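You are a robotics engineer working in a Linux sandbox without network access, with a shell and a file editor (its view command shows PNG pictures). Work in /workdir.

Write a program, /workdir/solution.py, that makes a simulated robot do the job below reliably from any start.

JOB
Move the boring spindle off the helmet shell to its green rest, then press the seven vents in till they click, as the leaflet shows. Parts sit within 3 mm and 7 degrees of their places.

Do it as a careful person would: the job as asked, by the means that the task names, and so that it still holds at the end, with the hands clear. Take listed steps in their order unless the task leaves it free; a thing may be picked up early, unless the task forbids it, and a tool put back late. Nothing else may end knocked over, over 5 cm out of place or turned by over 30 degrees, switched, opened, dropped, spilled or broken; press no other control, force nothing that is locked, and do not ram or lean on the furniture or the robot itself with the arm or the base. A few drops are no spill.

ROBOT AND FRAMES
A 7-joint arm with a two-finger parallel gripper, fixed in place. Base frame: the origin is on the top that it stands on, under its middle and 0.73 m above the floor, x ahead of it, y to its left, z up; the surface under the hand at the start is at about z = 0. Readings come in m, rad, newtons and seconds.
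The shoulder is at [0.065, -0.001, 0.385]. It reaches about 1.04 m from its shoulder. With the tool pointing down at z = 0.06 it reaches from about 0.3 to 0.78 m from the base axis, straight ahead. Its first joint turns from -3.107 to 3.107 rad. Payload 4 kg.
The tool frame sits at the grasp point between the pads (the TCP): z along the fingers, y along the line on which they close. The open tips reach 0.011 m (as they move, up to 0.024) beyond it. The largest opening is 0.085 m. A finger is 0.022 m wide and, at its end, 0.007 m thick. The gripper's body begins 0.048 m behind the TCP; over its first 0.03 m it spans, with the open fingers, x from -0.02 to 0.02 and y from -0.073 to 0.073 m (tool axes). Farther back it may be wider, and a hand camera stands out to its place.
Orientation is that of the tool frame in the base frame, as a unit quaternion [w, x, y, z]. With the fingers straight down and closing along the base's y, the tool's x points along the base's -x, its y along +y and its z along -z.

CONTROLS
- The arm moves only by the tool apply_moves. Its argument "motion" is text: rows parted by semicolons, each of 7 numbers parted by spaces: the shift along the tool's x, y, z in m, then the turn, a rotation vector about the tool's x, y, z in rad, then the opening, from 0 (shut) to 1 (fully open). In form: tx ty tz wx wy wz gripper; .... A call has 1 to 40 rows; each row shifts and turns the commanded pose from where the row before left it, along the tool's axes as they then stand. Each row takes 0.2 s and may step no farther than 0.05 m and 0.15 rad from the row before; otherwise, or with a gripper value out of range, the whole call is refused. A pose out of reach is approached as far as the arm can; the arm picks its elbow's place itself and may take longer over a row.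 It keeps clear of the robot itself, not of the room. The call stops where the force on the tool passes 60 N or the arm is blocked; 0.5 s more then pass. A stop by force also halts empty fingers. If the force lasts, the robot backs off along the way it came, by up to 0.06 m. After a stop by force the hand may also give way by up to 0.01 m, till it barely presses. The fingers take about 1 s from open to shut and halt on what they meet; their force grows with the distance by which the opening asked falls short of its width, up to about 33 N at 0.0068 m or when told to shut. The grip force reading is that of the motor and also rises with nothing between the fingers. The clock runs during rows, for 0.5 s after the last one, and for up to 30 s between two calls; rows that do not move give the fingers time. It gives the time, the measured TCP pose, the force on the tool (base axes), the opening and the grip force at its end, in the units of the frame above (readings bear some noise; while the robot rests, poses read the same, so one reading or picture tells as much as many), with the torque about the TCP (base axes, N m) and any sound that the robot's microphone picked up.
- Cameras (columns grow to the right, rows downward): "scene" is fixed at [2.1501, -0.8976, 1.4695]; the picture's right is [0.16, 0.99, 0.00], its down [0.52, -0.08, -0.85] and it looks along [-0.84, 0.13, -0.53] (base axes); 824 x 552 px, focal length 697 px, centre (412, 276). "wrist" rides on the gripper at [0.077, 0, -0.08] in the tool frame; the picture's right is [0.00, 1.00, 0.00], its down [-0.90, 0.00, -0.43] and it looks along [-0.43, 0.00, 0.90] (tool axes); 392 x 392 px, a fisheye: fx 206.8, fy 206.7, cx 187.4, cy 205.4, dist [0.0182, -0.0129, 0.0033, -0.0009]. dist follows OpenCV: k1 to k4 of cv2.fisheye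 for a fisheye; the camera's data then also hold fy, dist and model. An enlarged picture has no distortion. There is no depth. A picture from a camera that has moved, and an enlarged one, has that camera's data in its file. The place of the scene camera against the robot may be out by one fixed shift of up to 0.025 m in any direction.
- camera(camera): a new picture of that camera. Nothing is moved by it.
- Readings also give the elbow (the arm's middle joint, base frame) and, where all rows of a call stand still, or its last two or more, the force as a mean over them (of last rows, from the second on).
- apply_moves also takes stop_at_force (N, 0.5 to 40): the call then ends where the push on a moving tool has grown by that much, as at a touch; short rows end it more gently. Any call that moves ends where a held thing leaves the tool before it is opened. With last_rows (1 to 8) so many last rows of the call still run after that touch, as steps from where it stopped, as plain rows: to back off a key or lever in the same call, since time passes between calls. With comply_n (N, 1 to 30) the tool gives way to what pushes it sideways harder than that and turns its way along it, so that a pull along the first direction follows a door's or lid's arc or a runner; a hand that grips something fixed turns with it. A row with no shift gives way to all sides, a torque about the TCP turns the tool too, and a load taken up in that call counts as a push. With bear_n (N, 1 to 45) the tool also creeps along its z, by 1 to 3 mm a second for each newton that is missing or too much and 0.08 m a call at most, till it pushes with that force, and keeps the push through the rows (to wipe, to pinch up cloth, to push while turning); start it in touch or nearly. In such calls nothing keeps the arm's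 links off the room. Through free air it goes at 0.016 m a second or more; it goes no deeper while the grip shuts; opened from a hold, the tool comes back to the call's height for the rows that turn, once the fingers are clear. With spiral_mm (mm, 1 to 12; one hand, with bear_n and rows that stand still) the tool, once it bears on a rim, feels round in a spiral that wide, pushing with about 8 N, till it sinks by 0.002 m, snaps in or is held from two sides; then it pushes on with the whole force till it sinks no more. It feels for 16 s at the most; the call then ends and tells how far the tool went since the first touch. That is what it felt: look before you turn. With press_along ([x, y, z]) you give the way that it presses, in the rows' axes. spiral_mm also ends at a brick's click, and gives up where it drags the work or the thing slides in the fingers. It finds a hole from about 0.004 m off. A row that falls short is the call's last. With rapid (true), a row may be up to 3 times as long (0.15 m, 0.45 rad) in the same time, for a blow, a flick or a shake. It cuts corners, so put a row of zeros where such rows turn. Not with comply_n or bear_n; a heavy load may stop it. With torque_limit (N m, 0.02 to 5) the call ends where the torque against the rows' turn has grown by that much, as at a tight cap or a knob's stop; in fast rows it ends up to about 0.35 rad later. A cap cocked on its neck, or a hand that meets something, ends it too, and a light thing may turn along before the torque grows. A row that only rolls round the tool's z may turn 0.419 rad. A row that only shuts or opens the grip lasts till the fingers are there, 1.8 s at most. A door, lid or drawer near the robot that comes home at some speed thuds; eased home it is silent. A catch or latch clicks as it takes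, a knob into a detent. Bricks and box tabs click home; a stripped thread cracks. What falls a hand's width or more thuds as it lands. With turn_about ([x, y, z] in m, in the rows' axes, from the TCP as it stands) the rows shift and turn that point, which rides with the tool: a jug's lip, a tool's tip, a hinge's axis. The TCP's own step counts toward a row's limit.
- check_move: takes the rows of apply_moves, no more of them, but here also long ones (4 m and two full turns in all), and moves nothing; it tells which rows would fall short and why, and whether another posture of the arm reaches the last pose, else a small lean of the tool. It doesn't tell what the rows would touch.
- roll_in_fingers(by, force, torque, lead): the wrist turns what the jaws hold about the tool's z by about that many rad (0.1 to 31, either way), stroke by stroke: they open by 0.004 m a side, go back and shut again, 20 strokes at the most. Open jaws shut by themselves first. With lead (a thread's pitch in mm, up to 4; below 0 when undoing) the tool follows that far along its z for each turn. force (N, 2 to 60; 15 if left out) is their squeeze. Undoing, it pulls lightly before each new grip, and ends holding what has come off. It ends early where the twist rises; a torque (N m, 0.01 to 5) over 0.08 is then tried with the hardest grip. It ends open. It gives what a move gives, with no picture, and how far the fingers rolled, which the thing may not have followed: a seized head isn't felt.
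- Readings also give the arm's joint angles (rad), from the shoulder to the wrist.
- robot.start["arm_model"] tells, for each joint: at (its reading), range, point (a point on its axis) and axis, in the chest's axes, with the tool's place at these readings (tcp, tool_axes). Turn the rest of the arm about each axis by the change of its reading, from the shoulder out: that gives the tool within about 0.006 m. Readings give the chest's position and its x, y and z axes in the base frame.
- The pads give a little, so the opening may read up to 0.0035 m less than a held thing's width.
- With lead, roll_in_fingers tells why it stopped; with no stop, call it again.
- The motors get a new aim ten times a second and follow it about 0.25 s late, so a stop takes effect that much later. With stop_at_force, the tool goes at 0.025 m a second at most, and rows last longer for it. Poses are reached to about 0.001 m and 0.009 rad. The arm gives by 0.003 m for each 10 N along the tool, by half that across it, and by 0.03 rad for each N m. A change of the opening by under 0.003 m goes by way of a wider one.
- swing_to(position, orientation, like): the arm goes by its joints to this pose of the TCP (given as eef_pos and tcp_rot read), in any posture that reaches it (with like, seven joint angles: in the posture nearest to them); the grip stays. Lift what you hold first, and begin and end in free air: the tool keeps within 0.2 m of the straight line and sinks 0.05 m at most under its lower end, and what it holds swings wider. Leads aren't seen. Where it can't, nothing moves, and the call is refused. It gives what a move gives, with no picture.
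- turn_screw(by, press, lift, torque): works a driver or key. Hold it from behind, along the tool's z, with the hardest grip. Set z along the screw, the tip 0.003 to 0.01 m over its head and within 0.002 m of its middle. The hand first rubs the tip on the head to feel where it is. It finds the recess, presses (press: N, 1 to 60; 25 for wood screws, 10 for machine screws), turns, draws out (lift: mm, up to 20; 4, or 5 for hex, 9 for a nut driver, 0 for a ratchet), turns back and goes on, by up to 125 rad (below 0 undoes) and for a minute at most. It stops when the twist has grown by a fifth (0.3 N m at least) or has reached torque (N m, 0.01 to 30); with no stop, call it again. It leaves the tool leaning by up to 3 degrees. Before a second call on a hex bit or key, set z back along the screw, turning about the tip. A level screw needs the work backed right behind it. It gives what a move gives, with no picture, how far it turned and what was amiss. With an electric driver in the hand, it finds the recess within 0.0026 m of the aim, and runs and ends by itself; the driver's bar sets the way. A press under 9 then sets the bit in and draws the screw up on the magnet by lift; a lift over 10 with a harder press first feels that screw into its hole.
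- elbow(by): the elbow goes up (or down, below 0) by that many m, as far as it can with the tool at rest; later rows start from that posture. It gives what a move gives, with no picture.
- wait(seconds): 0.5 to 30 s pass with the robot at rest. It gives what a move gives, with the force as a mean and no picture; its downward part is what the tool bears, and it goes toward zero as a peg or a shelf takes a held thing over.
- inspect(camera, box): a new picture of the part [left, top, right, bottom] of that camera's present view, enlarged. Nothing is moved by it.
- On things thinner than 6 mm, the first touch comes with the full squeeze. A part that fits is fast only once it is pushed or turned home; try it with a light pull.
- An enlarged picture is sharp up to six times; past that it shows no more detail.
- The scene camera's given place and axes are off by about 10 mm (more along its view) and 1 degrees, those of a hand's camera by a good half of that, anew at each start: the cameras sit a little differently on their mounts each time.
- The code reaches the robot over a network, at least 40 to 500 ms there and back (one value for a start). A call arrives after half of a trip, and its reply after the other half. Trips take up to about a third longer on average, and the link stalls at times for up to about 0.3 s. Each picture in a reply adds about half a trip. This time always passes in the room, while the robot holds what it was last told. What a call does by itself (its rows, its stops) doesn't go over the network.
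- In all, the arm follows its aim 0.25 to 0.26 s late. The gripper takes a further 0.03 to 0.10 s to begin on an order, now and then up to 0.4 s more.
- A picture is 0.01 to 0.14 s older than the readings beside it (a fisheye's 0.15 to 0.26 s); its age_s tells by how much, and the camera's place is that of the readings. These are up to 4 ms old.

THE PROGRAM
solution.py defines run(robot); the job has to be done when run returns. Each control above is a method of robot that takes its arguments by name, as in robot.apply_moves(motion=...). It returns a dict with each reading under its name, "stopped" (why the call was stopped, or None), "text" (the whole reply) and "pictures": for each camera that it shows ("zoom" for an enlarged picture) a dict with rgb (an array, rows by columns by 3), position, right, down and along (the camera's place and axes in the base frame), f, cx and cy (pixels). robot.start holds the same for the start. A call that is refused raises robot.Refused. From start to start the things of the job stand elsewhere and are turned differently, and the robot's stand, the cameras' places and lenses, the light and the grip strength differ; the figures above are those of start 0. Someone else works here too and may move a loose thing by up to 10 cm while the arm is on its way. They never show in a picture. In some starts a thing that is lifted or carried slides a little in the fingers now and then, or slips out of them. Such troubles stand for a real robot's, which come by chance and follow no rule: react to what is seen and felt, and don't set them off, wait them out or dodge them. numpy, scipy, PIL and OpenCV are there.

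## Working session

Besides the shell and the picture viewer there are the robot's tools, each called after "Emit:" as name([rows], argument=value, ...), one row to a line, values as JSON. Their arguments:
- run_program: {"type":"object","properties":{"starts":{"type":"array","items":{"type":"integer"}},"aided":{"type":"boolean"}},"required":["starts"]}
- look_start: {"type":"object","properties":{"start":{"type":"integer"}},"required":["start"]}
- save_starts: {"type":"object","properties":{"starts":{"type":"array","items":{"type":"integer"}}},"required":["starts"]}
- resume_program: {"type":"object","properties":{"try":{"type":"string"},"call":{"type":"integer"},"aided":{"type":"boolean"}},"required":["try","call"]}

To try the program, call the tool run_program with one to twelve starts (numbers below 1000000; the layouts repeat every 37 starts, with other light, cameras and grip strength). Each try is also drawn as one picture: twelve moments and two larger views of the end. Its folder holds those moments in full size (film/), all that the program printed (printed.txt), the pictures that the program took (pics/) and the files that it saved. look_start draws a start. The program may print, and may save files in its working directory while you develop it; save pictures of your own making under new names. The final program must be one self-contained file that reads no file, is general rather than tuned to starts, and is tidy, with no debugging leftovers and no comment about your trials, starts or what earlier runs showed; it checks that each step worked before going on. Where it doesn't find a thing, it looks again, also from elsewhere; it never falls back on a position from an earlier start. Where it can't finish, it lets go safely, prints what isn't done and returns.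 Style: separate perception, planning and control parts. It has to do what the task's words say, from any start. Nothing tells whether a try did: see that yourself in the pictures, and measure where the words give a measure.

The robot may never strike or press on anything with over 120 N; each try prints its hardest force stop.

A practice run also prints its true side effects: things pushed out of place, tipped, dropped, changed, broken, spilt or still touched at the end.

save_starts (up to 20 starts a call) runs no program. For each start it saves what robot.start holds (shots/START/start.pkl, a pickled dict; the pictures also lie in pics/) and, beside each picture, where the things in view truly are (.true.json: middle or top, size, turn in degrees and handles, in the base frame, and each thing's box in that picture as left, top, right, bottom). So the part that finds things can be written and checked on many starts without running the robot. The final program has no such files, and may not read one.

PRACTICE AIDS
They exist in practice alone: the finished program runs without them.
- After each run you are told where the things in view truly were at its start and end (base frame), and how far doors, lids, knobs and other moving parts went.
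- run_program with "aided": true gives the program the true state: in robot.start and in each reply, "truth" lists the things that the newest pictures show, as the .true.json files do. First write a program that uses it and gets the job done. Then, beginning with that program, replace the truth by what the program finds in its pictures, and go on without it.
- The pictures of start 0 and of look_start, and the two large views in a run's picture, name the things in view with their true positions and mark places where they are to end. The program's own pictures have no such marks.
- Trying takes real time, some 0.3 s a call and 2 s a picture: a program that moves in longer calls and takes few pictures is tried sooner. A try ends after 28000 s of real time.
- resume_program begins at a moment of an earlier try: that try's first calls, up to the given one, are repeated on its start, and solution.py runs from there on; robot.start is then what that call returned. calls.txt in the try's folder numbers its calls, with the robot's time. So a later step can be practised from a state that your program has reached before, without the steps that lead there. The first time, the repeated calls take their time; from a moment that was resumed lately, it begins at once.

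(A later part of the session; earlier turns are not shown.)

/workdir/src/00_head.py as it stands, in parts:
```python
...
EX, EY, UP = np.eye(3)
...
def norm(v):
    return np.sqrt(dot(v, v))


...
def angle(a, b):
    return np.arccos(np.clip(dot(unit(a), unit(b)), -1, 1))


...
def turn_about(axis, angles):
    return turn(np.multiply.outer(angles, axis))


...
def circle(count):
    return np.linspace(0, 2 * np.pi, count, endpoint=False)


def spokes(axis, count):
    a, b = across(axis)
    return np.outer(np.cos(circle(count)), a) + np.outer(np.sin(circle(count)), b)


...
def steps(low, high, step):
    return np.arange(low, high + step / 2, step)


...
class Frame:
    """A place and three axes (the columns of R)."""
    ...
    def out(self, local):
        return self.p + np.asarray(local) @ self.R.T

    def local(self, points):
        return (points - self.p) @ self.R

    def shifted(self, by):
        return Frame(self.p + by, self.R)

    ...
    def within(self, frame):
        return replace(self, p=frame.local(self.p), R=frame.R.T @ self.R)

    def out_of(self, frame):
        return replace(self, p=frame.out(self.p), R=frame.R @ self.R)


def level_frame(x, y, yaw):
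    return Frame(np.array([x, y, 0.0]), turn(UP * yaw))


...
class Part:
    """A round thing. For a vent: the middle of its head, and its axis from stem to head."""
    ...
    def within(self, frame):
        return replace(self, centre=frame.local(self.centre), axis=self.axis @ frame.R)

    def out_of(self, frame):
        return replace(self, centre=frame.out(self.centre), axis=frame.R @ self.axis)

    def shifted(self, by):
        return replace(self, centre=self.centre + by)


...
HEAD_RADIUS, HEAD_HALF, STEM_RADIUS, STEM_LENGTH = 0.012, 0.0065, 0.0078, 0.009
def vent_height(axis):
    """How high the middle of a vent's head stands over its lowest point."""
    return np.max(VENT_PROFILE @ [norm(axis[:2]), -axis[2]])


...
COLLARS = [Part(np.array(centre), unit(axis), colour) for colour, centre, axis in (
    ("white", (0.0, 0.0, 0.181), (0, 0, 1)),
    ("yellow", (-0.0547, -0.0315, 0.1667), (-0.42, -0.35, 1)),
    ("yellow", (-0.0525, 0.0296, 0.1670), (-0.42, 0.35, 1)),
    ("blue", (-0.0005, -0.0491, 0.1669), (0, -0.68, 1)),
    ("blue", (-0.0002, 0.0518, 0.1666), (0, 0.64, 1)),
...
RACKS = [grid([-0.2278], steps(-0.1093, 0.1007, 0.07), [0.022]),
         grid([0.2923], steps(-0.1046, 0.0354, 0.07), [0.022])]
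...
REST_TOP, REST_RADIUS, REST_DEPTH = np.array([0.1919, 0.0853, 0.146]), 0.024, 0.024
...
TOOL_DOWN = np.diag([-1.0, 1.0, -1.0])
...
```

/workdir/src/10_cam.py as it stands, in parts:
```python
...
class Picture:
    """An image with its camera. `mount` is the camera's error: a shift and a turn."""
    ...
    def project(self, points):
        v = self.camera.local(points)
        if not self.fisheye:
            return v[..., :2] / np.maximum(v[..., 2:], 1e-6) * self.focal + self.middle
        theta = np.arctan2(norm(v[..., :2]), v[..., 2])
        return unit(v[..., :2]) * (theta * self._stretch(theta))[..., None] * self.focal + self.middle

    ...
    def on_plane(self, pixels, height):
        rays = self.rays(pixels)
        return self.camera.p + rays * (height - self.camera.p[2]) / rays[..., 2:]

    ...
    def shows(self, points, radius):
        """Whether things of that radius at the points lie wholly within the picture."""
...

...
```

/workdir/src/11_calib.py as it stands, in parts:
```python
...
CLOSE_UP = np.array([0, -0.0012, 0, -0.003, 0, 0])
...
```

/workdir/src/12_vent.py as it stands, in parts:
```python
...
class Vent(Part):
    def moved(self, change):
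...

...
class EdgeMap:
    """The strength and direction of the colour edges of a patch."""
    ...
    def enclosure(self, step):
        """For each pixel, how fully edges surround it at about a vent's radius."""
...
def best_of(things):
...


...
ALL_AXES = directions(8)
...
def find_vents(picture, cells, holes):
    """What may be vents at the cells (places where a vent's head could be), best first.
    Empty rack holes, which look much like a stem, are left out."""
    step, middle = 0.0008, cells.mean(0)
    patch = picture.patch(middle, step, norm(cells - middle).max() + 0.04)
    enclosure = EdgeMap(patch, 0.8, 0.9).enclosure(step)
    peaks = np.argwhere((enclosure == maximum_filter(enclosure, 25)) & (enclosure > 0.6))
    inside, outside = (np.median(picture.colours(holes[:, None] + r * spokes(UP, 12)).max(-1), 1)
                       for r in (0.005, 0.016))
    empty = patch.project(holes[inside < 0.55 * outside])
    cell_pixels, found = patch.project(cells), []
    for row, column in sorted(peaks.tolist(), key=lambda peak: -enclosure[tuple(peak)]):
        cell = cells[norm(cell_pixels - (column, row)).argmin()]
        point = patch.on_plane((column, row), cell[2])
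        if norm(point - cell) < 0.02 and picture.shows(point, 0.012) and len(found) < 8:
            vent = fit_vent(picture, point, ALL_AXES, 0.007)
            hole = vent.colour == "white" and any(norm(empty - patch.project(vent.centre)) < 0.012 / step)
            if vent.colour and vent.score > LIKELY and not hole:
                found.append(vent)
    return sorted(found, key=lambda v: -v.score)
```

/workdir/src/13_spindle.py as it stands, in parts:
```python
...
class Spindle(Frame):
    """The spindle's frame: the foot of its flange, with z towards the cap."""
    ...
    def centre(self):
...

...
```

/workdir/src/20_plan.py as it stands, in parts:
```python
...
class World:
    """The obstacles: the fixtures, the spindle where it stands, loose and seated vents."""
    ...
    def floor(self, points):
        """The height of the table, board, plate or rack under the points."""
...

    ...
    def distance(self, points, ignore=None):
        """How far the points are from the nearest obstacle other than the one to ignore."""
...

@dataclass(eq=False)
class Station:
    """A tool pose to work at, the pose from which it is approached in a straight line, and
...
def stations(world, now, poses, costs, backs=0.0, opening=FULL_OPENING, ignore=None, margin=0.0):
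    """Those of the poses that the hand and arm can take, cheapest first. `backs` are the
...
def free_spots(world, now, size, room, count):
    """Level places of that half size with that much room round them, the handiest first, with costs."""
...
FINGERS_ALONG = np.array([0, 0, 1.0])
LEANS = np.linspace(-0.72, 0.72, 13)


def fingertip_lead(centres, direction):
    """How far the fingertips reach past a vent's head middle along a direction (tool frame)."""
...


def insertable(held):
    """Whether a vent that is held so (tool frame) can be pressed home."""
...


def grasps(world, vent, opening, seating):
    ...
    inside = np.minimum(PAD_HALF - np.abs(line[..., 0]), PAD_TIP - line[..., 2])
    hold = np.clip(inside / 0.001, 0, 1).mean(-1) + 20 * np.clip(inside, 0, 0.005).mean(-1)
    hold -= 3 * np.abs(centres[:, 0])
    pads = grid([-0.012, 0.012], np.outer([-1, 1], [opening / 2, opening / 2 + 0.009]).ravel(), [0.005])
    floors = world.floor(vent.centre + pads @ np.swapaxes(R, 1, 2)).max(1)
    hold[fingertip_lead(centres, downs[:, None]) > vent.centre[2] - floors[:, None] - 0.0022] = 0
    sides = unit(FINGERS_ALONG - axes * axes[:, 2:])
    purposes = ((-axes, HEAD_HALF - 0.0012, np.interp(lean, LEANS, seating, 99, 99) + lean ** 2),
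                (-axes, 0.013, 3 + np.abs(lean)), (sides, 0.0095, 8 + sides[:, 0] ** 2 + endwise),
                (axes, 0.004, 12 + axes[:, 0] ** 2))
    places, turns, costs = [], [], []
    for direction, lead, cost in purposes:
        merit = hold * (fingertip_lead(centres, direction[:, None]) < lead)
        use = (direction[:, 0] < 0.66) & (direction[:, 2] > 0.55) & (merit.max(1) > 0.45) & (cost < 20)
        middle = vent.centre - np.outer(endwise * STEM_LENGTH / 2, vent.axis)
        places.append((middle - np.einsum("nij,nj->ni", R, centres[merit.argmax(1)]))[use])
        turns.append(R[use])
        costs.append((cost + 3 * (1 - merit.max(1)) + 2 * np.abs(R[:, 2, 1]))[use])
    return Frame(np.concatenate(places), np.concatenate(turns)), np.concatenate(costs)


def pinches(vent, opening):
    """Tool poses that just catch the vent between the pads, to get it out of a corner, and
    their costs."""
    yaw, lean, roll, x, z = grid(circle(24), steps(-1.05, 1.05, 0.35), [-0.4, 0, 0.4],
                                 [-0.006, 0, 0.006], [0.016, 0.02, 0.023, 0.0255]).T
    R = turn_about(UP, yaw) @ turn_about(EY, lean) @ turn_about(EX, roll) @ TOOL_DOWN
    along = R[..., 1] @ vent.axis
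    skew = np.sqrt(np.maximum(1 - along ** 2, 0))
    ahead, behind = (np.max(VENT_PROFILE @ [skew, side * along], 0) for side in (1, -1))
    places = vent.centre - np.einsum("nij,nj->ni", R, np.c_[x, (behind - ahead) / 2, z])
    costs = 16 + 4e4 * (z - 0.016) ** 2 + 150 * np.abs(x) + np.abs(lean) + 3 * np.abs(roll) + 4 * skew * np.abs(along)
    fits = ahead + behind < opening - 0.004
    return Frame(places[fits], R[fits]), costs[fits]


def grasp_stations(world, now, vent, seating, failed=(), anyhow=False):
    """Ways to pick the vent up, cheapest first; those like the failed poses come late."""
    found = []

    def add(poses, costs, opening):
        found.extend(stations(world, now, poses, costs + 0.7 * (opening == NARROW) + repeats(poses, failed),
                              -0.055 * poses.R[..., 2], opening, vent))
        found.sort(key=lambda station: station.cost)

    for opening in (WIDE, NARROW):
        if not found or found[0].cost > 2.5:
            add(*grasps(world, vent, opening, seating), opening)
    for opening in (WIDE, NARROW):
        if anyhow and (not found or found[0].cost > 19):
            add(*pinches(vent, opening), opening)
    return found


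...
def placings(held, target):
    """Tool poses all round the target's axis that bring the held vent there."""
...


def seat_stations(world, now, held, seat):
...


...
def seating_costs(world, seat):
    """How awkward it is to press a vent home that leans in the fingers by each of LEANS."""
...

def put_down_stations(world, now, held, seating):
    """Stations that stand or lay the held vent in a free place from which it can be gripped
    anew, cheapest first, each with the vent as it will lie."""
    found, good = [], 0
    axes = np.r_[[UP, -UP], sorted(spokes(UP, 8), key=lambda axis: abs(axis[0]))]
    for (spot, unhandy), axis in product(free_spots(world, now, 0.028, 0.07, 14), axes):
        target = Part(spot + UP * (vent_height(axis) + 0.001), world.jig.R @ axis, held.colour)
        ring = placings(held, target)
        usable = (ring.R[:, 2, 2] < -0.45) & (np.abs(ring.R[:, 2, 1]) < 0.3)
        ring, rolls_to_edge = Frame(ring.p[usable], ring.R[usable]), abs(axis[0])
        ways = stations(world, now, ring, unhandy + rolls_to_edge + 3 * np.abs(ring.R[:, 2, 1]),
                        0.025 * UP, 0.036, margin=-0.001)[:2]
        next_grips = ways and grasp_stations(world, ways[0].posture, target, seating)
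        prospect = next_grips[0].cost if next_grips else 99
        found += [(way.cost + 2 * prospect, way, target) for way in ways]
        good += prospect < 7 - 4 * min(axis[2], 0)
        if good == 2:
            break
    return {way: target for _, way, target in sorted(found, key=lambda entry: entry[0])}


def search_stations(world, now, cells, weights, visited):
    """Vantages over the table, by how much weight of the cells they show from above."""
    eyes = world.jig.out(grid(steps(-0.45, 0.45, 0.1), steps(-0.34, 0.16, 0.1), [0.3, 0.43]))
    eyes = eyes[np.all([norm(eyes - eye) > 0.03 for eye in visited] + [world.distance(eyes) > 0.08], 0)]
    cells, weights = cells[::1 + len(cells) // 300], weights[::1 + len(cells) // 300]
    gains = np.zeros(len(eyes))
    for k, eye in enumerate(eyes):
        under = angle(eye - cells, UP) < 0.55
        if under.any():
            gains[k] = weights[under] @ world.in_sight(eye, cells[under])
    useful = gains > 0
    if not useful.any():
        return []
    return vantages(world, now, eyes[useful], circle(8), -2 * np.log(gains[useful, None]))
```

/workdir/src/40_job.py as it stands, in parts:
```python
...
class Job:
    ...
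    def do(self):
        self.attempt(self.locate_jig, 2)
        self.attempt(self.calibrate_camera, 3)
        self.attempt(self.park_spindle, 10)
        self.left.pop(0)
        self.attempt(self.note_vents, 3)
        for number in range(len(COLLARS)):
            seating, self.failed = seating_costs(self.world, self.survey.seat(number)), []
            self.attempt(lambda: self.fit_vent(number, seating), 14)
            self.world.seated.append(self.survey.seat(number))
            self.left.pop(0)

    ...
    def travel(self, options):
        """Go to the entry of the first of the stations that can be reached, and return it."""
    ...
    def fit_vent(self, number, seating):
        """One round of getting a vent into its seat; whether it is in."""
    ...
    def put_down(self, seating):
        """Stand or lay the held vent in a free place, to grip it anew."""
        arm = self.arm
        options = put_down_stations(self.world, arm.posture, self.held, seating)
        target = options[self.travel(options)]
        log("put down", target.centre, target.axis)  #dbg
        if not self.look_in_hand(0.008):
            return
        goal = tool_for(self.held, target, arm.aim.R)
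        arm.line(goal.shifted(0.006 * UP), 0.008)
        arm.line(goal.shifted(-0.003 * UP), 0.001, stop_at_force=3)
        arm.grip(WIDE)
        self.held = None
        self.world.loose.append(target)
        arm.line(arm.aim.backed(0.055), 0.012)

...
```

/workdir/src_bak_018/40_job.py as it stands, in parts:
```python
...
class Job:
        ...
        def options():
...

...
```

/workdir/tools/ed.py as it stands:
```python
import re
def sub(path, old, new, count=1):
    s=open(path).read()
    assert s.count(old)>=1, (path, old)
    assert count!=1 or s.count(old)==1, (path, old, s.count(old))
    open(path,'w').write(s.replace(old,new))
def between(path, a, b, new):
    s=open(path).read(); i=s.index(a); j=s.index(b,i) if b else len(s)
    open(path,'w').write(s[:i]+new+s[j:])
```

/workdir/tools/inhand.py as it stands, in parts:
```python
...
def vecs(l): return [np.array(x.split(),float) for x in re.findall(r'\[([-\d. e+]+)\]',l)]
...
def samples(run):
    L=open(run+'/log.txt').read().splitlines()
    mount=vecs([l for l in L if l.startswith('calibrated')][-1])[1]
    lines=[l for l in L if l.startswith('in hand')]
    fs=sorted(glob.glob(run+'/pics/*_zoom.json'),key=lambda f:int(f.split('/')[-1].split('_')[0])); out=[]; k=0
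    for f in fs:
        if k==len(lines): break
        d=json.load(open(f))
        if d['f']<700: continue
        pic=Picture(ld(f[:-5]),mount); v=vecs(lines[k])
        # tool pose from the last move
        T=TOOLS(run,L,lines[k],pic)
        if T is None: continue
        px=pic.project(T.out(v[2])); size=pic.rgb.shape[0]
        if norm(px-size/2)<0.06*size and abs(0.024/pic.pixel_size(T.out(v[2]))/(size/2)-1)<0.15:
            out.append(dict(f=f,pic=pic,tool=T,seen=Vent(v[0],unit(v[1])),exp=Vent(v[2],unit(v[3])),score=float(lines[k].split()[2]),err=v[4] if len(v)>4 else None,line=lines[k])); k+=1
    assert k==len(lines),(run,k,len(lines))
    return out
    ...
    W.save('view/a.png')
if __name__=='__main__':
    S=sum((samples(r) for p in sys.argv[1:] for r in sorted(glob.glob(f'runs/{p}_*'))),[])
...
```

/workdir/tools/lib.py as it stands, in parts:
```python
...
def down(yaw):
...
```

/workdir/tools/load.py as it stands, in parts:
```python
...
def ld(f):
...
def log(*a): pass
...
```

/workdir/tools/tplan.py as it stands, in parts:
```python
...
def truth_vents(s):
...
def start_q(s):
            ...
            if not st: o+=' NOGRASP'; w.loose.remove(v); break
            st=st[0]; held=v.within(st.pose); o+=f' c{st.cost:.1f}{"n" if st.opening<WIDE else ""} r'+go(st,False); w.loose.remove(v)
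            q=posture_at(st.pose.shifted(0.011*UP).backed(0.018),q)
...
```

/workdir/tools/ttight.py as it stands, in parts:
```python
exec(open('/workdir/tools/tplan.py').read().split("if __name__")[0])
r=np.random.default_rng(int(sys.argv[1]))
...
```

View /workdir/view/a.png

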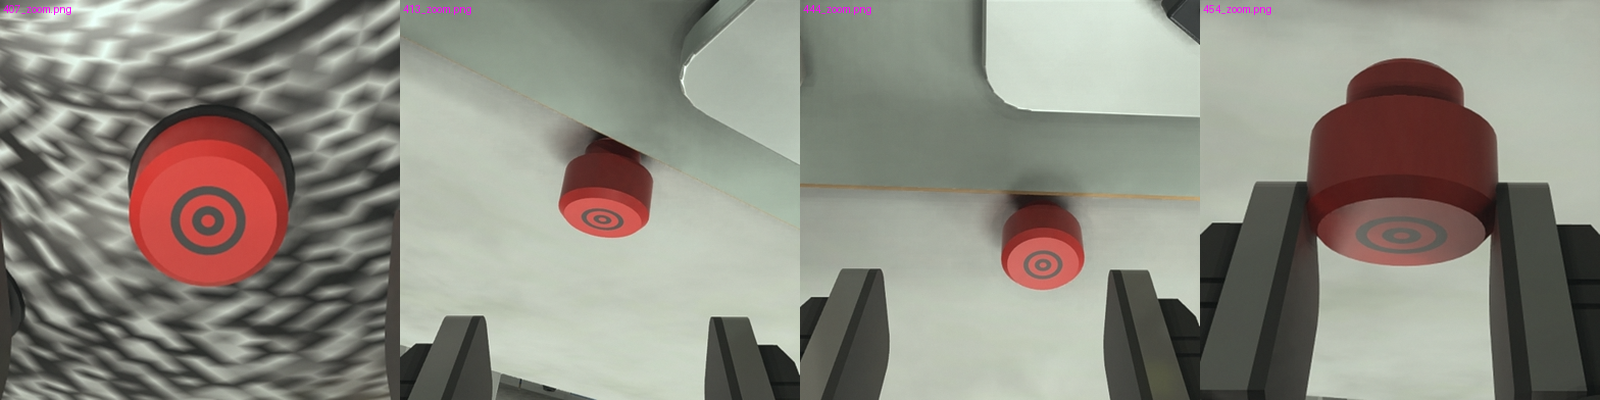

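```bash
cd /workdir && cat > /tmp/d1.py <<'EOF'
exec(open('/workdir/tools/inhand.py').read().split("if __name__")[0])
run='runs/019_start16'; L=open(run+'/log.txt').read().splitlines()
c=[l for l in L if l.startswith('calibrated')][-1]; mount=vecs(c)[1]+CLOSE_UP
J=level_frame(*vecs(c)[0][:2],np.radians(float(c.split(']')[1].split()[0])))
pic=Picture(ld(run+'/pics/413_zoom'),mount); w=World(J); v=np.array([0.218,0.1482,0.0166])
cells=w.cells(*(steps(x-0.04,x+0.04,0.01) for x in J.local(v)[:2])); cells=cells[pic.shows(cells,0.01)]
step,middle=0.0008,cells.mean(0)
patch=pic.patch(middle,step,norm(cells-middle).max()+0.04)
enc=EdgeMap(patch,0.8,0.9).enclosure(step)
peaks=np.argwhere((enc==maximum_filter(enc,25))&(enc>0.4))
for r,cc in peaks:
    cell=cells[norm(patch.project(cells)-(cc,r)).argmin()]; p=patch.on_plane((cc,r),cell[2]); f=fit_vent(pic,p,ALL_AXES,0.007)
    print(enc[r,cc],cell,p,f)
print(patch.project(v), peaks)
print(fit_vent(pic,v,ALL_AXES,0.007))
a=np.clip(patch.rgb,0,255).astype(np.uint8); b=(np.dstack([enc]*3)*255).astype(np.uint8)
Image.fromarray(np.hstack([a,b])).resize((1200,600)).save('view/a.png')
EOF
python /tmp/d1.py
```

```text
0.63088083 [0.198  0.1882 0.024 ] [0.1893 0.2308 0.024 ] Vent(centre=array([0.1787, 0.2327, 0.0232]), axis=array([ 0.772 ,  0.6337, -0.0492]), colour='white', score=np.float64(-0.00035088770884057297))
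0.4430765 [0.218  0.1882 0.024 ] [0.2152 0.1948 0.024 ] Vent(centre=array([0.2189, 0.1901, 0.0246]), axis=array([ 0.0636,  0.4205, -0.905 ]), colour='white', score=np.float64(0.07651293484615365))
0.9949241 [0.208  0.1682 0.024 ] [0.2084 0.1671 0.024 ] Vent(centre=array([0.208 , 0.1683, 0.0187]), axis=array([-0.0256,  0.6602, -0.7507]), colour='red', score=np.float64(0.3438932260732704))
0.72170943 [0.208  0.1082 0.014 ] [ 0.2445 -0.0507  0.014 ] Vent(centre=array([ 0.2515, -0.0488,  0.0197]), axis=array([-0.9984,  0.0436,  0.036 ]), colour='white', score=np.float64(-0.07531551871452055))
0.535232 [0.188  0.1082 0.014 ] [ 0.2177 -0.0996  0.014 ] Vent(centre=array([ 0.2179, -0.0994,  0.0147]), axis=array([ 0.1013, -0.3912,  0.9147]), colour='white', score=np.float64(-0.03815193078035782))
0.7833586 [0.258  0.1382 0.014 ] [0.3329 0.0725 0.014 ] Vent(centre=array([0.3262, 0.0698, 0.0071]), axis=array([-0.8979, -0.4276,  0.1045]), colour='white', score=np.float64(0.09401371412384302))
0.64336884 [0.238  0.1082 0.014 ] [ 0.3437 -0.1629  0.014 ] Vent(centre=array([ 0.3449, -0.1605,  0.006 ]), axis=array([-0.8758, -0.4482,  0.1789]), colour='white', score=np.float64(0.03287501088518306))
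[123.4266 120.1154] [[ 38 162]
 [100 157]
 [114 124]
 [172  74]
 [173  50]
 [173 170]
 [194 100]]
Vent(centre=array([0.2177, 0.148 , 0.014 ]), axis=array([-0.0076,  0.0152,  0.9999]), colour='red', score=np.float64(0.8833843088599544))
```

```bash
cd /workdir && python - <<'EOF'
exec(open('tools/ed.py').read())
P='src/20_plan.py'; J='src/40_job.py'; V='src/12_vent.py'
between(P,'    found, good = [], 0\n','def search_stations(','''    axes = np.r_[[UP, -UP], sorted(spokes(UP, 8), key=lambda axis: abs(axis[0]))]
    if 0.25 < abs(held.axis[1]) < 0.96:
        axes = turn_about(UP, circle(8)) @ TOOL_DOWN @ held.axis
    found, good = [], 0
    for (spot, unhandy), axis in product(free_spots(world, now, 0.028, 0.07, 14), axes):
        target = Part(spot + UP * (vent_height(axis) + 0.001), world.jig.R @ axis, held.colour)
        ring = placings(held, target)
        usable = (ring.R[:, 2, 2] < -0.45) & (np.abs(ring.R[:, 2, 1]) < 0.3)
        p, R = ring.p[usable], ring.R[usable]
        roll, rolls_to_edge = np.abs(R[:, 2, 1]), abs(axis[0])
        drops = np.maximum(fingertip_lead(held.centre, -R[:, 2]) + 0.025 * roll - vent_height(axis), 0)
        ways = stations(world, now, Frame(p + np.outer(drops, UP), R),
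                        unhandy + rolls_to_edge + 3 * roll + 2e5 * drops ** 2,
                        0.025 * UP, 0.036, margin=-0.001)[:2]
        next_grips = ways and grasp_stations(world, ways[0].posture, target, seating)
        prospect = next_grips[0].cost if next_grips else 99
        found += [(way.cost + 2 * prospect, way, target.shifted(drops[way.index] * UP)) for way in ways]
        good += prospect < 7.5 - 5 * min(axis[2], 0) and drops[ways[0].index] < 0.003
        if good == 2:
            break
    return {way: target for _, way, target in sorted(found, key=lambda entry: entry[0])}


''')
sub(P,'''LEANS = np.linspace(-0.72, 0.72, 13)
''','''LEANS = np.linspace(-0.72, 0.72, 13)
# What a grip costs after which the vent can only be stood up, laid on its side, or moved.
STAND_UP, TOPPLE, SHIFT = 3, 8, 18
''')
sub(P,'''                (-axes, 0.013, 3 + np.abs(lean)), (sides, 0.0095, 8 + sides[:, 0] ** 2 + endwise),
                (axes, 0.004, 12 + axes[:, 0] ** 2))''','''                (-axes, 0.013, (STAND_UP if vent.axis[2] < 0.9 else SHIFT) + np.abs(lean)),
                (sides, 0.0095, (TOPPLE if vent.axis[2] < -0.5 else SHIFT) + sides[:, 0] ** 2 + endwise),
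                (axes, 0.004, SHIFT + axes[:, 0] ** 2))''')
sub(P,'''        use = (direction[:, 0] < 0.66) & (direction[:, 2] > 0.55) & (merit.max(1) > 0.45) & (cost < 20)
''','''        use = (direction[:, 0] < 0.66) & (direction[:, 2] > 0.55) & (merit.max(1) > 0.45)
        use &= cost < SHIFT + 2
''')
sub(P,'''    costs = 16 + 4e4 * (z - 0.016) ** 2 + 150 * np.abs(x) + np.abs(lean) + 3 * np.abs(roll) + 4 * skew * np.abs(along)
''','''    costs = SHIFT + 4 + 4e4 * (z - 0.016) ** 2 + 150 * np.abs(x)
    costs += np.abs(lean) + 3 * np.abs(roll) + 4 * skew * np.abs(along)
''')
sub(P,'found[0].cost > 19','found[0].cost > SHIFT + 7')
between(V,'''        cell = cells[norm(cell_pixels - (column, row)).argmin()]''','''            hole = vent.colour''','''        offsets = norm(cell_pixels - (column, row)) * step
        heights = cells[offsets < offsets.min() + 0.008, 2]
        heights = heights[np.unique(heights.round(2), return_index=True)[1]]
        points = [patch.on_plane((column, row), height) for height in heights]
        points = [p for p in points if norm(cells - p).min() < 0.02 and picture.shows(p, 0.012)]
        if points and len(found) < 8:
            vent = best_of(fit_vent(picture, point, ALL_AXES, 0.007) for point in points)
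''')
sub(J,'self.fit_vent(number, seating), 14)','self.fit_vent(number, seating), 30)')
EOF
cat > /tmp/d2.py <<'EOF'
exec(open('/tmp/d1.py').read().split("step,middle")[0])
print(find_vents(pic,cells,J.out(np.concatenate(RACKS))))
EOF
python /tmp/d2.py; cat tools/tscan.py | head -40; cat > /tmp/tput.py <<'EOF'
exec(open('/workdir/tools/tplan.py').read().split("if __name__")[0])
r=np.random.default_rng(int(sys.argv[1]))
for k in range(int(sys.argv[2])):
    s=r.integers(37); J,V=truth_vents(s); w=World(J); w.spindle=Spindle(J.out(REST_TOP),J.R); w.loose=[v for v in V if v.colour in('red','blue')]
    while True:
        pl=r.uniform([-0.4,-0.28],[0.4,0.24]); p=J.out([*pl,0]); t=np.radians(r.choice([180,180,90,62,0])); a=r.uniform(0,7); ax=np.array([np.sin(t)*np.cos(a),np.sin(t)*np.sin(a),np.cos(t)])
        p[2]=w.floor(p)+vent_height(ax)
        if w.distance(p[None]+0.006*UP)[0]>0.012 and np.ptp(w.floor(p+0.011*spokes(UP,12)))==0: break
    v=Part(p,ax,'yellow'); w.loose.append(v); c=COLLARS[1+r.integers(6)]; seat=c.shifted(c.axis*HEAD_HALF).out_of(J); sc=seating_costs(w,seat); q=start_q(s)
    o=f'{s:2} {pl} t{np.degrees(t):.0f}'
    for _ in range(7):
        st=grasp_stations(w,q,v,sc,(),True)
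        if not st: o+=' NOGRASP'; break
        st=st[0]; held=v.within(st.pose); o+=f' c{st.cost:.1f}'; w.loose.remove(v); q=st.posture
        if insertable(held) and seat_stations(w,None,held,seat): o+=' IN'; break
        t1=time.time(); p=next(iter(put_down_stations(w,q,held,sc).items()),None)
        if p is None: o+=' NOPUT'; break
        v=p[1]; drop=v.centre[2]-w.floor(v.centre)-vent_height(v.axis); v=v.shifted(-drop*UP); w.loose.append(v); q=p[0].posture; o+=f' put({time.time()-t1:.0f}s J{np.round(J.local(v.centre)[:2],2)} t{np.degrees(angle(v.axis,UP)):.0f} d{drop*1000:.0f})'
    print(o,flush=True)
EOF
(timeout 500 python /tmp/tput.py 1 45 > /tmp/a1.txt &  timeout 500 python /tmp/tput.py 2 45 > /tmp/a2.txt; wait); cat /tmp/a1.txt /tmp/a2.txt
```

```text
[Vent(centre=array([0.2177, 0.148 , 0.014 ]), axis=array([-0.0081,  0.0163,  0.9998]), colour='red', score=np.float64(0.8839016311444982))]
exec(open('/workdir/tools/load.py').read())
def draw(pic,v,n=0.0001):
    pa=pic.patch(v.centre,n*1.6,0.02); im=np.clip(pa.rgb*(220/np.percentile(pa.rgb,98)),0,255).astype(np.uint8)
    for u in pa.project(vent_edges(v,pa.camera.p)[0]): cv2.circle(im,(int(round(u[0])),int(round(u[1]))),0,(0,255,0),-1)
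    cv2.putText(im,f'{v.colour} {v.score:.2f} enc {getattr(v,"enc",0):.2f}',(3,14),0,0.5,(255,0,255),1)
    return im
if __name__=='__main__':
  LIKELY=0.2
  he=np.load('view/he8.npy'); J,V=truth(8); out=[]
  P=[p for r in ('006','007') for p in pickle.load(open(f'runs/{r}_start8/pics.pkl','rb')) if p.get('model')!='fisheye']
  for f,p in enumerate(P):
    pic=Picture(p,he)
    c=J.out(grid(steps(-.4,.44,.02),steps(-.28,.16,.02),[0.024])); l=J.local(c)
    c=c[pic.shows(c,0.013)&(norm(l[:,:2]/[.17,.15])>1)&(pic.camera.local(c)[:,2]>0)]
    c=c[angle(pic.camera.p-c,UP)<0.75]
    if len(c)<20: continue
    t=time.time(); vs=find_vents(pic,c); print(f,len(c),pic.pixel_size(c).mean(),time.time()-t)
    for v in vs: print('   ',v.colour,round(v.score,2),v.centre,v.axis); out.append(draw(pic,v))
  while len(out)%8: out.append(out[0]*0)
  Image.fromarray(np.vstack([np.hstack(out[i:i+8]) for i in range(0,len(out),8)])).save('view/a.png')
17 [ 0.3604 -0.205 ] t90 c18.3 put(1s J[ 0.2  -0.21] t90 d1) c4.5 put(1s J[ 0.18 -0.21] t0 d1) c1.3 IN
11 [-0.378   0.1118] t90 c23.8 put(4s J[-0.32  0.11] t90 d1) c5.5 put(1s J[-0.3   0.11] t0 d1) c1.0 IN
12 [0.3693 0.0969] t90 c6.3 put(1s J[ 0.2  -0.09] t0 d1) c1.5 IN
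10 [ 0.3338 -0.2594] t62 c1.8 IN
13 [ 0.2024 -0.2031] t90 c18.5 put(1s J[ 0.1  -0.21] t90 d1) c4.3 put(1s J[ 0.1  -0.21] t0 d1) c1.5 IN
25 [ 0.2297 -0.1804] t90 c24.0 put(1s J[ 0.15 -0.21] t90 d1) c4.6 put(1s J[ 0.13 -0.21] t0 d1) c1.3 IN
17 [0.2842 0.1679] t180 c19.7 put(2s J[ 0.2  -0.06] t180 d1) c10.3 put(3s J[ 0.2  -0.09] t90 d1) c5.0 put(1s J[ 0.15 -0.09] t0 d1) c0.9 IN
17 [-0.1808 -0.2763] t0 c2.4 IN
15 [0.244  0.2211] t0 c1.4 IN
12 [0.1388 0.1979] t0 c1.2 IN
 2 [ 0.265  -0.2474] t62 c1.7 IN
 5 [-0.1466  0.0795] t180 c11.4 put(2s J[-0.3   0.11] t90 d1) c4.8 put(1s J[-0.32  0.11] t0 d1) c1.0 IN
14 [-0.3953 -0.1435] t90 c25.9 put(0s J[-0.1  -0.21] t128 d1) c8.2 put(2s J[ 0.03 -0.21] t90 d1) c5.2 put(1s J[ 0.03 -0.21] t0 d1) c1.3 IN
13 [-0.055  0.171] t180 c26.6 put(2s J[-0.3   0.11] t180 d1) c18.6 put(2s J[-0.3   0.11] t180 d1) c18.6 put(1s J[-0.3   0.11] t180 d1) c18.6 put(3s J[-0.3   0.11] t180 d1) c18.6 put(2s J[-0.3   0.11] t180 d1) c18.6 put(2s J[-0.3   0.11] t180 d1) c18.6 put(2s J[-0.3   0.11] t180 d1)
 9 [ 0.0349 -0.1779] t180 c20.6 put(1s J[ 0.18 -0.21] t180 d1) c11.7 put(1s J[ 0.18 -0.21] t90 d1) c5.8 put(1s J[ 0.18 -0.21] t0 d1) c1.2 IN
 8 [-0.1945 -0.2419] t0 c2.5 IN
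 6 [-0.2971 -0.0844] t62 c18.9 put(1s J[-0.32  0.11] t90 d1) c4.7 put(1s J[-0.32  0.11] t0 d1) c1.4 IN
24 [0.3342 0.0786] t62 c1.7 IN
 2 [ 0.0205 -0.2025] t180 c10.9 put(2s J[ 0.13 -0.21] t90 d1) c5.7 put(1s J[ 0.13 -0.21] t0 d1) c1.3 IN
27 [ 0.2776 -0.2153] t180 c10.9 put(1s J[ 0.28 -0.21] t90 d1) c6.2 put(1s J[ 0.2  -0.09] t0 d1) c0.9 IN
 6 [ 0.003  -0.2713] t180 c10.9 put(1s J[ 0.18 -0.21] t90 d1) c6.0 put(1s J[ 0.18 -0.21] t0 d1) c1.0 IN
35 [ 0.324  -0.2712] t90 c5.1 put(1s J[ 0.15 -0.21] t0 d1) c1.3 IN
36 [-0.3788 -0.0477] t90 c25.3 put(1s J[-0.4   0.09] t84 d1) c4.8 put(1s J[-0.4   0.11] t0 d1) c1.3 IN
29 [-0.222   0.0123] t180 c19.1 put(2s J[-0.3   0.11] t180 d1) c18.7 put(2s J[-0.3   0.11] t180 d1) c18.6 put(1s J[-0.3   0.11] t180 d1) c18.6 put(1s J[-0.3   0.11] t180 d1) c18.6 put(1s J[-0.3   0.11] t180 d1) c18.6 put(1s J[-0.3   0.11] t180 d1) c18.6 put(1s J[-0.3   0.11] t180 d1)
29 [0.0841 0.1679] t180 c19.8 put(2s J[0.1  0.21] t180 d1) c18.5 put(1s J[0.1  0.21] t180 d1) c18.4 put(1s J[0.1  0.21] t180 d1) c18.4 put(1s J[0.1  0.21] t180 d1) c18.4 put(2s J[0.1  0.21] t180 d1) c18.4 put(2s J[0.1  0.21] t180 d1) c18.4 put(1s J[0.1  0.21] t180 d1)
 9 [ 0.2262 -0.1493] t180 c11.7 put(1s J[ 0.2  -0.21] t90 d1) c5.8 put(1s J[ 0.18 -0.21] t0 d1) c1.3 IN
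35 [-0.3729 -0.1829] t90 c26.3 put(1s J[-0.32  0.11] t90 d1) c5.4 put(1s J[-0.3   0.11] t0 d1) c1.0 IN
21 [-0.2848  0.093 ] t180 c19.2 put(1s J[-0.3   0.11] t180 d1) c18.6 put(1s J[-0.3   0.11] t180 d1) c18.6 put(1s J[-0.3   0.11] t180 d1) c18.6 put(2s J[-0.3   0.11] t180 d1) c18.6 put(2s J[-0.3   0.11] t180 d1) c18.6 put(2s J[-0.3   0.11] t180 d1) c18.6 put(2s J[-0.3   0.11] t180 d1)
 4 [-0.3632 -0.1891] t62 NOGRASP
12 [0.3658 0.2162] t90 c27.0 put(13s J[0.1  0.21] t119 d1) c18.0 put(8s J[ 0.15 -0.09] t90 d4) c4.7 put(1s J[ 0.15 -0.09] t0 d1) c0.9 IN
24 [0.276  0.2082] t0 c1.5 IN
23 [-0.3251  0.0318] t180 c19.2 put(1s J[-0.32  0.11] t180 d1) c12.3 put(3s J[-0.32  0.11] t180 d1) c10.8 put(3s J[-0.32  0.11] t180 d1) c10.8 put(3s J[-0.32  0.11] t180 d1) c10.8 put(2s J[-0.32  0.11] t180 d1) c10.8 put(3s J[-0.32  0.11] t180 d1) c10.8 put(3s J[-0.32  0.11] t180 d1)
 9 [-0.1693 -0.2292] t0 c1.6 IN
 2 [-0.2749 -0.0795] t180 c21.3 put(2s J[-0.3   0.11] t90 d7) c5.4 put(1s J[-0.32  0.11] t0 d1) c1.2 IN
 7 [-0.1467 -0.2688] t90 c4.8 put(1s J[ 0.13 -0.21] t0 d1) c1.0 IN
10 [0.3705 0.1118] t180 c11.6 put(3s J[ 0.2  -0.06] t180 d1) c10.2 put(4s J[ 0.1  -0.21] t180 d1) c10.8 put(1s J[ 0.1  -0.21] t90 d1) c5.6 put(1s J[ 0.1  -0.21] t0 d1) c1.4 IN
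 4 [0.2459 0.1291] t90 NOGRASP
18 [0.3716 0.0558] t0 c2.1 IN
36 [-0.3477 -0.1936] t62 NOGRASP
20 [ 0.3733 -0.0418] t90 c18.2 put(0s J[ 0.35 -0.09] t90 d1) c5.1 put(1s J[ 0.25 -0.21] t0 d1) c1.3 IN
 2 [-0.0806  0.2124] t62 c26.5 put(2s J[0.   0.19] t75 d1) c5.6 put(1s J[-0.3   0.11] t0 d1) c1.3 IN
21 [ 0.387  -0.2786] t180 c11.0 put(1s J[ 0.1  -0.24] t90 d2) c4.9 put(1s J[ 0.1  -0.24] t0 d1) c1.3 IN
 2 [ 0.112  -0.2558] t180 c11.3 put(1s J[ 0.15 -0.24] t90 d1) c5.8 put(1s J[ 0.15 -0.21] t0 d1) c1.2 IN
17 [ 0.1016 -0.1777] t0 c1.4 IN
13 [-0.1571 -0.1893] t0 c1.5 IN
30 [-0.1612  0.1434] t180 c19.3 put(2s J[-0.3   0.11] t180 d1) c18.7 put(2s J[-0.3   0.11] t180 d1) c18.6 put(2s J[-0.3   0.11] t180 d1) c18.6 put(2s J[-0.3   0.11] t180 d1) c18.6 put(2s J[-0.3   0.11] t180 d1) c18.6 put(2s J[-0.3   0.11] t180 d1) c18.6 put(2s J[-0.3   0.11] t180 d1)
22 [ 0.2205 -0.1146] t90 c18.4 put(2s J[ 0.1  -0.21] t90 d1) c4.7 put(1s J[ 0.1  -0.21] t0 d1) c1.1 IN
17 [ 0.155  -0.2243] t90 c18.3 put(1s J[ 0.18 -0.21] t90 d1) c4.4 put(1s J[ 0.18 -0.21] t0 d1) c1.6 IN
16 [-0.0495  0.184 ] t90 c20.8 put(12s J[ 0.15 -0.09] t90 d1) c4.5 put(1s J[ 0.15 -0.21] t0 d1) c1.0 IN
30 [-0.227  -0.2276] t180 c20.5 put(2s J[-0.1  -0.21] t180 d1) c10.8 put(2s J[ 0.08 -0.24] t90 d2) c5.0 put(1s J[ 0.15 -0.26] t0 d1) c1.3 IN
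25 [-0.0349  0.1868] t180 c19.6 put(4s J[-0.3   0.11] t180 d1) c12.7 put(2s J[-0.32  0.11] t90 d1) c6.7 put(1s J[-0.32  0.11] t0 d1) c1.8 IN
25 [0.0736 0.1183] t0 c25.0 put(1s J[0.08 0.19] t0 d1) c0.8 IN
 7 [-0.2626 -0.1858] t62 c29.5 put(1s J[-0.12 -0.21] t65 d1) c2.2 IN
 3 [ 0.2664 -0.2283] t180 c11.1 put(1s J[ 0.2  -0.09] t90 d1) c6.2 put(1s J[ 0.2  -0.09] t0 d1) c0.9 IN
18 [ 0.2277 -0.2733] t180 c11.6 put(2s J[ 0.1  -0.21] t90 d1) c6.7 put(1s J[ 0.1  -0.21] t0 d1) c1.0 IN
22 [-0.3117 -0.2501] t0 c20.9 put(1s J[ 0.08 -0.21] t0 d1) c0.9 IN
16 [-0.1453 -0.2545] t62 c18.8 put(1s J[ 0.15 -0.21] t90 d1) c4.7 put(1s J[ 0.15 -0.21] t0 d1) c1.3 IN
28 [-0.3946 -0.2031] t90 c28.0 put(1s J[-0.4   0.01] t90 d1) c5.1 put(1s J[-0.4   0.09] t0 d1) c1.7 IN
16 [ 0.3695 -0.2491] t180 c11.4 put(1s J[ 0.15 -0.21] t90 d1) c5.8 put(1s J[ 0.15 -0.21] t0 d1) c1.3 IN
20 [ 0.2165 -0.2467] t0 c1.0 IN
 4 [0.3227 0.1708] t62 c26.2 put(0s J[ 0.2  -0.09] t43 d1) c2.2 IN
 1 [-0.0752  0.2267] t90 c20.0 put(7s J[-0.3   0.11] t90 d1) c5.7 put(1s J[-0.3   0.11] t0 d1) c1.3 IN
35 [-0.236  -0.1459] t0 c2.2 IN
30 [ 0.1126 -0.0927] t0 c1.3 IN
 3 [0.1908 0.2258] t0 c0.9 IN
 9 [-0.2772 -0.0107] t62 c6.6 put(1s J[-0.3   0.11] t0 d1) c1.2 IN
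18 [-0.2434 -0.2458] t0 c2.5 IN
35 [-0.3888  0.1304] t62 c20.3 put(2s J[-0.32  0.11] t90 d1) c5.3 put(1s J[-0.3   0.11] t0 d1) c1.0 IN
35 [ 0.1962 -0.258 ] t62 c2.2 IN
 7 [-0.116 -0.181] t180 c12.4 put(2s J[ 0.1  -0.21] t90 d1) c6.3 put(1s J[ 0.13 -0.21] t0 d1) c0.9 IN
34 [-0.1238  0.0691] t0 c29.9 put(0s J[-0.3   0.11] t30 d1) c1.3 IN
 3 [0.3141 0.2173] t180 c12.2 put(2s J[0.2  0.24] t180 d1) c10.7 put(2s J[0.18 0.24] t180 d1) c10.7 put(4s J[0.15 0.24] t180 d1) c11.0 put(3s J[0.15 0.24] t180 d1) c11.0 put(5s J[0.15 0.24] t180 d1) c11.0 put(5s J[0.15 0.24] t180 d1) c11.0 put(4s J[0.15 0.24] t180 d1)
 5 [-0.1132 -0.2342] t180 c11.0 put(1s J[ 0.18 -0.21] t90 d1) c6.0 put(1s J[ 0.18 -0.21] t0 d1) c1.0 IN
 1 [ 0.0942 -0.1975] t180 c12.2 put(1s J[ 0.13 -0.21] t90 d4) c4.6 put(1s J[ 0.13 -0.21] t0 d1) c1.6 IN
 5 [-0.1783 -0.0621] t0 c2.6 IN
27 [-0.353  -0.1296] t180 c11.6 put(3s J[-0.32  0.11] t90 d1) c6.7 put(1s J[-0.4   0.14] t0 d1) c1.2 IN
36 [ 0.2045 -0.0908] t90 c18.8 put(1s J[ 0.2  -0.09] t90 d1) c4.4 put(1s J[ 0.2  -0.09] t0 d1) c1.3 IN
12 [-0.1941 -0.0517] t180 c26.0 put(2s J[-0.3   0.11] t180 d1) c18.6 put(1s J[-0.3   0.11] t180 d1) c18.6 put(1s J[-0.3   0.11] t180 d1) c18.6 put(1s J[-0.3   0.11] t180 d1) c18.6 put(1s J[-0.3   0.11] t180 d1) c18.6 put(1s J[-0.3   0.11] t180 d1) c18.6 put(1s J[-0.3   0.11] t180 d1)
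33 [-0.006  -0.2434] t0 c1.3 IN
19 [-0.3029  0.1432] t90 c18.7 put(1s J[-0.3   0.11] t90 d1) c6.5 put(1s J[-0.3   0.11] t0 d1) c1.2 IN
 7 [0.1828 0.0341] t180 c11.2 put(1s J[ 0.2  -0.09] t90 d1) c5.0 put(1s J[ 0.15 -0.21] t0 d1) c1.3 IN
34 [-0.2954  0.1433] t0 c1.7 IN
30 [-0.1388 -0.2322] t180 c11.1 put(2s J[ 0.08 -0.24] t90 d2) c5.0 put(1s J[ 0.15 -0.26] t0 d1) c1.3 IN
14 [-0.2856 -0.1219] t180 c12.8 put(1s J[ 0.03 -0.21] t90 d1) c5.2 put(1s J[ 0.03 -0.21] t0 d1) c1.5 IN
22 [-0.2959 -0.1839] t0 c3.4 IN
21 [-0.1744  0.0799] t90 c24.4 put(1s J[-0.3   0.11] t90 d1) c4.9 put(1s J[-0.32  0.11] t0 d1) c1.4 IN
11 [ 0.2997 -0.175 ] t90 c24.3 put(1s J[ 0.15 -0.21] t90 d1) c4.2 put(1s J[ 0.13 -0.21] t0 d1) c1.3 IN
 1 [0.1457 0.1091] t62 c28.3 put(2s J[0.08 0.19] t73 d1) c4.1 put(1s J[0.05 0.21] t0 d1) c1.5 IN
34 [-0.2224  0.1387] t0 c1.4 IN
31 [ 0.1033 -0.2742] t0 NOGRASP
```

```bash
cd /workdir && python - <<'EOF'
exec(open('tools/ed.py').read())
P='src/20_plan.py'; J='src/40_job.py'
between(P,'def put_down_stations(','def search_stations(','''def set_down_stations(world, now, held, target):
    """Ways to bring the held vent down to the target, or as near as the fingers let it."""
    ring = placings(held, target)
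    usable = (ring.R[:, 2, 2] < -0.45) & (np.abs(ring.R[:, 2, 1]) < 0.3)
    p, R = ring.p[usable], ring.R[usable]
    roll = np.abs(R[:, 2, 1])
    drops = np.maximum(fingertip_lead(held.centre, -R[:, 2]) + 0.025 * roll - vent_height(target.axis), 0)
    return stations(world, now, Frame(p + np.outer(drops + 0.001, UP), R), 3 * roll + 2e5 * drops ** 2,
                    0.025 * UP, 0.036, margin=-0.001)


def put_down_stations(world, now, held, seating):
    """Stations that stand or lay the held vent in a free place from which it can be gripped
    anew, best first. Upright is better than on its side, and that better than upside down."""
    attitudes = [([UP], 5), (sorted(spokes(UP, 8), key=lambda axis: abs(axis[0])), 8), ([-UP], 13)]
    if 0.25 < abs(held.axis[1]) < 0.96:
        attitudes = [(turn_about(UP, circle(8)) @ TOOL_DOWN @ held.axis, 13)]
    spots, found, good = free_spots(world, now, 0.028, 0.07, 14), [], 0
    for axes, wanted in attitudes:
        for (spot, unhandy), axis in product(spots, axes):
            target = Part(spot + UP * vent_height(axis), world.jig.R @ axis)
            ways = set_down_stations(world, now, held, target)[:2]
            if ways:
                next_grips = grasp_stations(world, ways[0].posture, target, seating)
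                prospect, rolls_to_edge = next_grips[0].cost if next_grips else 99, abs(axis[0])
                found += [replace(way, cost=way.cost + unhandy + rolls_to_edge + 2 * prospect) for way in ways]
                good += prospect < wanted and ways[0].cost < 6
            if good == 2:
                break
        if good:
            break
    return sorted(found, key=lambda station: station.cost)


''')
sub(P,'''@dataclass(eq=False)
class Station:''','''@dataclass
class Station:''')
sub(J,'''        options = put_down_stations(self.world, arm.posture, self.held, seating)
        target = options[self.travel(options)]
''','''        station = self.travel(put_down_stations(self.world, arm.posture, self.held, seating))
        target = self.held.out_of(station.pose)
''')
s=open('/tmp/tput.py').read()
s=s.replace("p=next(iter(put_down_stations(w,q,held,sc).items()),None)","p=next(((x,held.out_of(x.pose)) for x in put_down_stations(w,q,held,sc)),None)")
open('tools/tput.py','w').write(s)
s=open('tools/tplan.py').read()
s=s.replace("p=next(iter(put_down_stations(w,q,held,sc).items()),None)","p=next(((x,held.out_of(x.pose)) for x in put_down_stations(w,q,held,sc)),None)")
open('tools/tplan.py','w').write(s)
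EOF
(timeout 550 python tools/tput.py 1 60 > /tmp/a1.txt &  timeout 550 python tools/tput.py 2 60 > /tmp/a2.txt; wait); cat /tmp/a1.txt /tmp/a2.txt | grep -v "t0 c[0-9.]* IN" | awk '{n=gsub(/put\(/,"put("); if (n>2 || $0 !~ / IN$/ || $0 ~ /put\([0-9][0-9]s/) print}'; wc -l /tmp/a?.txt
```

```text
17 [0.2842 0.1679] t180 c19.7 put(2s J[ 0.2  -0.06] t180 d1) c10.3 put(1s J[ 0.2  -0.09] t90 d1) c5.0 put(1s J[ 0.15 -0.09] t0 d1) c0.9 IN
14 [-0.3953 -0.1435] t90 c25.9 put(0s J[-0.1  -0.21] t128 d1) c8.2 put(1s J[ 0.03 -0.21] t90 d1) c5.2 put(1s J[ 0.03 -0.21] t0 d1) c1.3 IN
13 [-0.055  0.171] t180 c26.6 put(5s J[ 0.15 -0.09] t180 d1) c11.0 put(1s J[ 0.1  -0.21] t90 d1) c5.0 put(1s J[ 0.1  -0.21] t0 d1) c1.0 IN
 9 [ 0.0349 -0.1779] t180 c20.6 put(2s J[ 0.15 -0.09] t180 d1) c11.3 put(1s J[ 0.18 -0.09] t90 d1) c5.9 put(1s J[ 0.2  -0.09] t0 d1) c1.2 IN
29 [-0.222   0.0123] t180 c19.1 put(7s J[ 0.15 -0.09] t180 d1) c10.3 put(1s J[ 0.15 -0.21] t90 d1) c4.8 put(1s J[ 0.15 -0.21] t0 d1) c1.3 IN
29 [0.0841 0.1679] t180 c19.8 put(3s J[ 0.15 -0.09] t180 d1) c10.9 put(1s J[ 0.15 -0.21] t90 d1) c4.6 put(1s J[ 0.15 -0.21] t0 d1) c1.3 IN
21 [-0.2848  0.093 ] t180 c19.2 put(8s J[ 0.1  -0.24] t180 d1) c11.0 put(1s J[ 0.1  -0.24] t90 d2) c4.9 put(1s J[ 0.1  -0.24] t0 d1) c1.3 IN
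 4 [-0.3632 -0.1891] t62 NOGRASP
12 [0.3658 0.2162] t90 c27.0 put(17s J[0.1  0.21] t119 d1) c18.0 put(10s J[-0.3   0.11] t90 d1) c5.2 put(1s J[-0.3   0.11] t0 d1) c1.0 IN
23 [-0.3251  0.0318] t180 c19.2 put(6s J[-0.32  0.11] t180 d1) c12.3 put(3s J[-0.32  0.11] t90 d1) c4.9 put(1s J[-0.3   0.11] t0 d1) c1.2 IN
 2 [-0.2749 -0.0795] t180 c21.3 put(18s J[-0.3   0.11] t90 d7) c5.4 put(1s J[-0.32  0.11] t0 d1) c1.2 IN
10 [0.3705 0.1118] t180 c11.6 put(10s J[ 0.1  -0.21] t90 d1) c5.6 put(1s J[ 0.1  -0.21] t0 d1) c1.4 IN
 4 [0.2459 0.1291] t90 NOGRASP
36 [-0.3477 -0.1936] t62 NOGRASP
13 [0.3559 0.1425] t180 c19.7 put(8s J[ 0.15 -0.09] t180 d1) c11.3 put(2s J[ 0.1  -0.21] t90 d1) c5.0 put(1s J[ 0.1  -0.21] t0 d1) c1.3 IN
24 [-0.3196 -0.0322] t180 c19.1 put(6s J[ 0.18 -0.21] t180 d1) c11.5 put(1s J[ 0.18 -0.21] t90 d1) c4.6 put(2s J[ 0.18 -0.21] t0 d1) c1.4 IN
16 [-0.1914 -0.0765] t180 c20.3 put(5s J[ 0.15 -0.21] t180 d1) c11.0 put(1s J[ 0.15 -0.21] t90 d1) c4.6 put(1s J[ 0.15 -0.21] t0 d1) c1.3 IN
33 [-0.2742  0.1137] t180 c18.8 put(9s J[ 0.13 -0.21] t180 d1) c11.0 put(1s J[ 0.15 -0.24] t90 d1) c4.6 put(1s J[ 0.15 -0.21] t0 d1) c1.4 IN
30 [-0.1612  0.1434] t180 c19.3 put(7s J[ 0.15 -0.09] t180 d1) c11.0 put(2s J[ 0.2  -0.21] t90 d1) c5.8 put(1s J[ 0.2  -0.21] t0 d1) c1.0 IN
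30 [-0.227  -0.2276] t180 c20.5 put(4s J[-0.1  -0.21] t180 d1) c10.8 put(1s J[ 0.08 -0.24] t90 d1) c6.4 put(1s J[ 0.08 -0.24] t0 d1) c0.9 IN
25 [-0.0349  0.1868] t180 c19.6 put(6s J[ 0.15 -0.09] t180 d1) c11.0 put(1s J[ 0.15 -0.21] t90 d1) c4.6 put(1s J[ 0.13 -0.21] t0 d1) c1.6 IN
12 [-0.1941 -0.0517] t180 c26.0 put(4s J[ 0.05 -0.21] t180 d1) c11.0 put(1s J[ 0.05 -0.21] t90 d1) c5.7 put(1s J[ 0.05 -0.21] t0 d1) c1.0 IN
31 [ 0.1033 -0.2742] t0 NOGRASP
 0 [-0.2375  0.0042] t180 c19.1 put(7s J[ 0.18 -0.06] t180 d1) c10.9 put(1s J[ 0.2  -0.09] t90 d1) c5.0 put(1s J[ 0.2  -0.09] t0 d1) c0.9 IN
34 [0.0977 0.2009] t180 c18.8 put(5s J[ 0.15 -0.09] t180 d1) c11.5 put(1s J[ 0.15 -0.21] t90 d1) c4.6 put(1s J[ 0.13 -0.21] t0 d1) c1.4 IN
 0 [-0.3102 -0.2013] t0 NOGRASP
21 [-0.0164  0.1702] t180 c20.1 put(7s J[ 0.15 -0.09] t180 d1) c10.8 put(2s J[ 0.13 -0.21] t90 d1) c5.3 put(1s J[ 0.1  -0.24] t0 d1) c0.9 IN
16 [0.2213 0.2229] t90 c20.2 put(11s J[ 0.18 -0.04] t90 d1) c4.5 put(1s J[ 0.15 -0.21] t0 d1) c0.9 IN
   60 /tmp/a1.txt
   60 /tmp/a2.txt
  120 total
```

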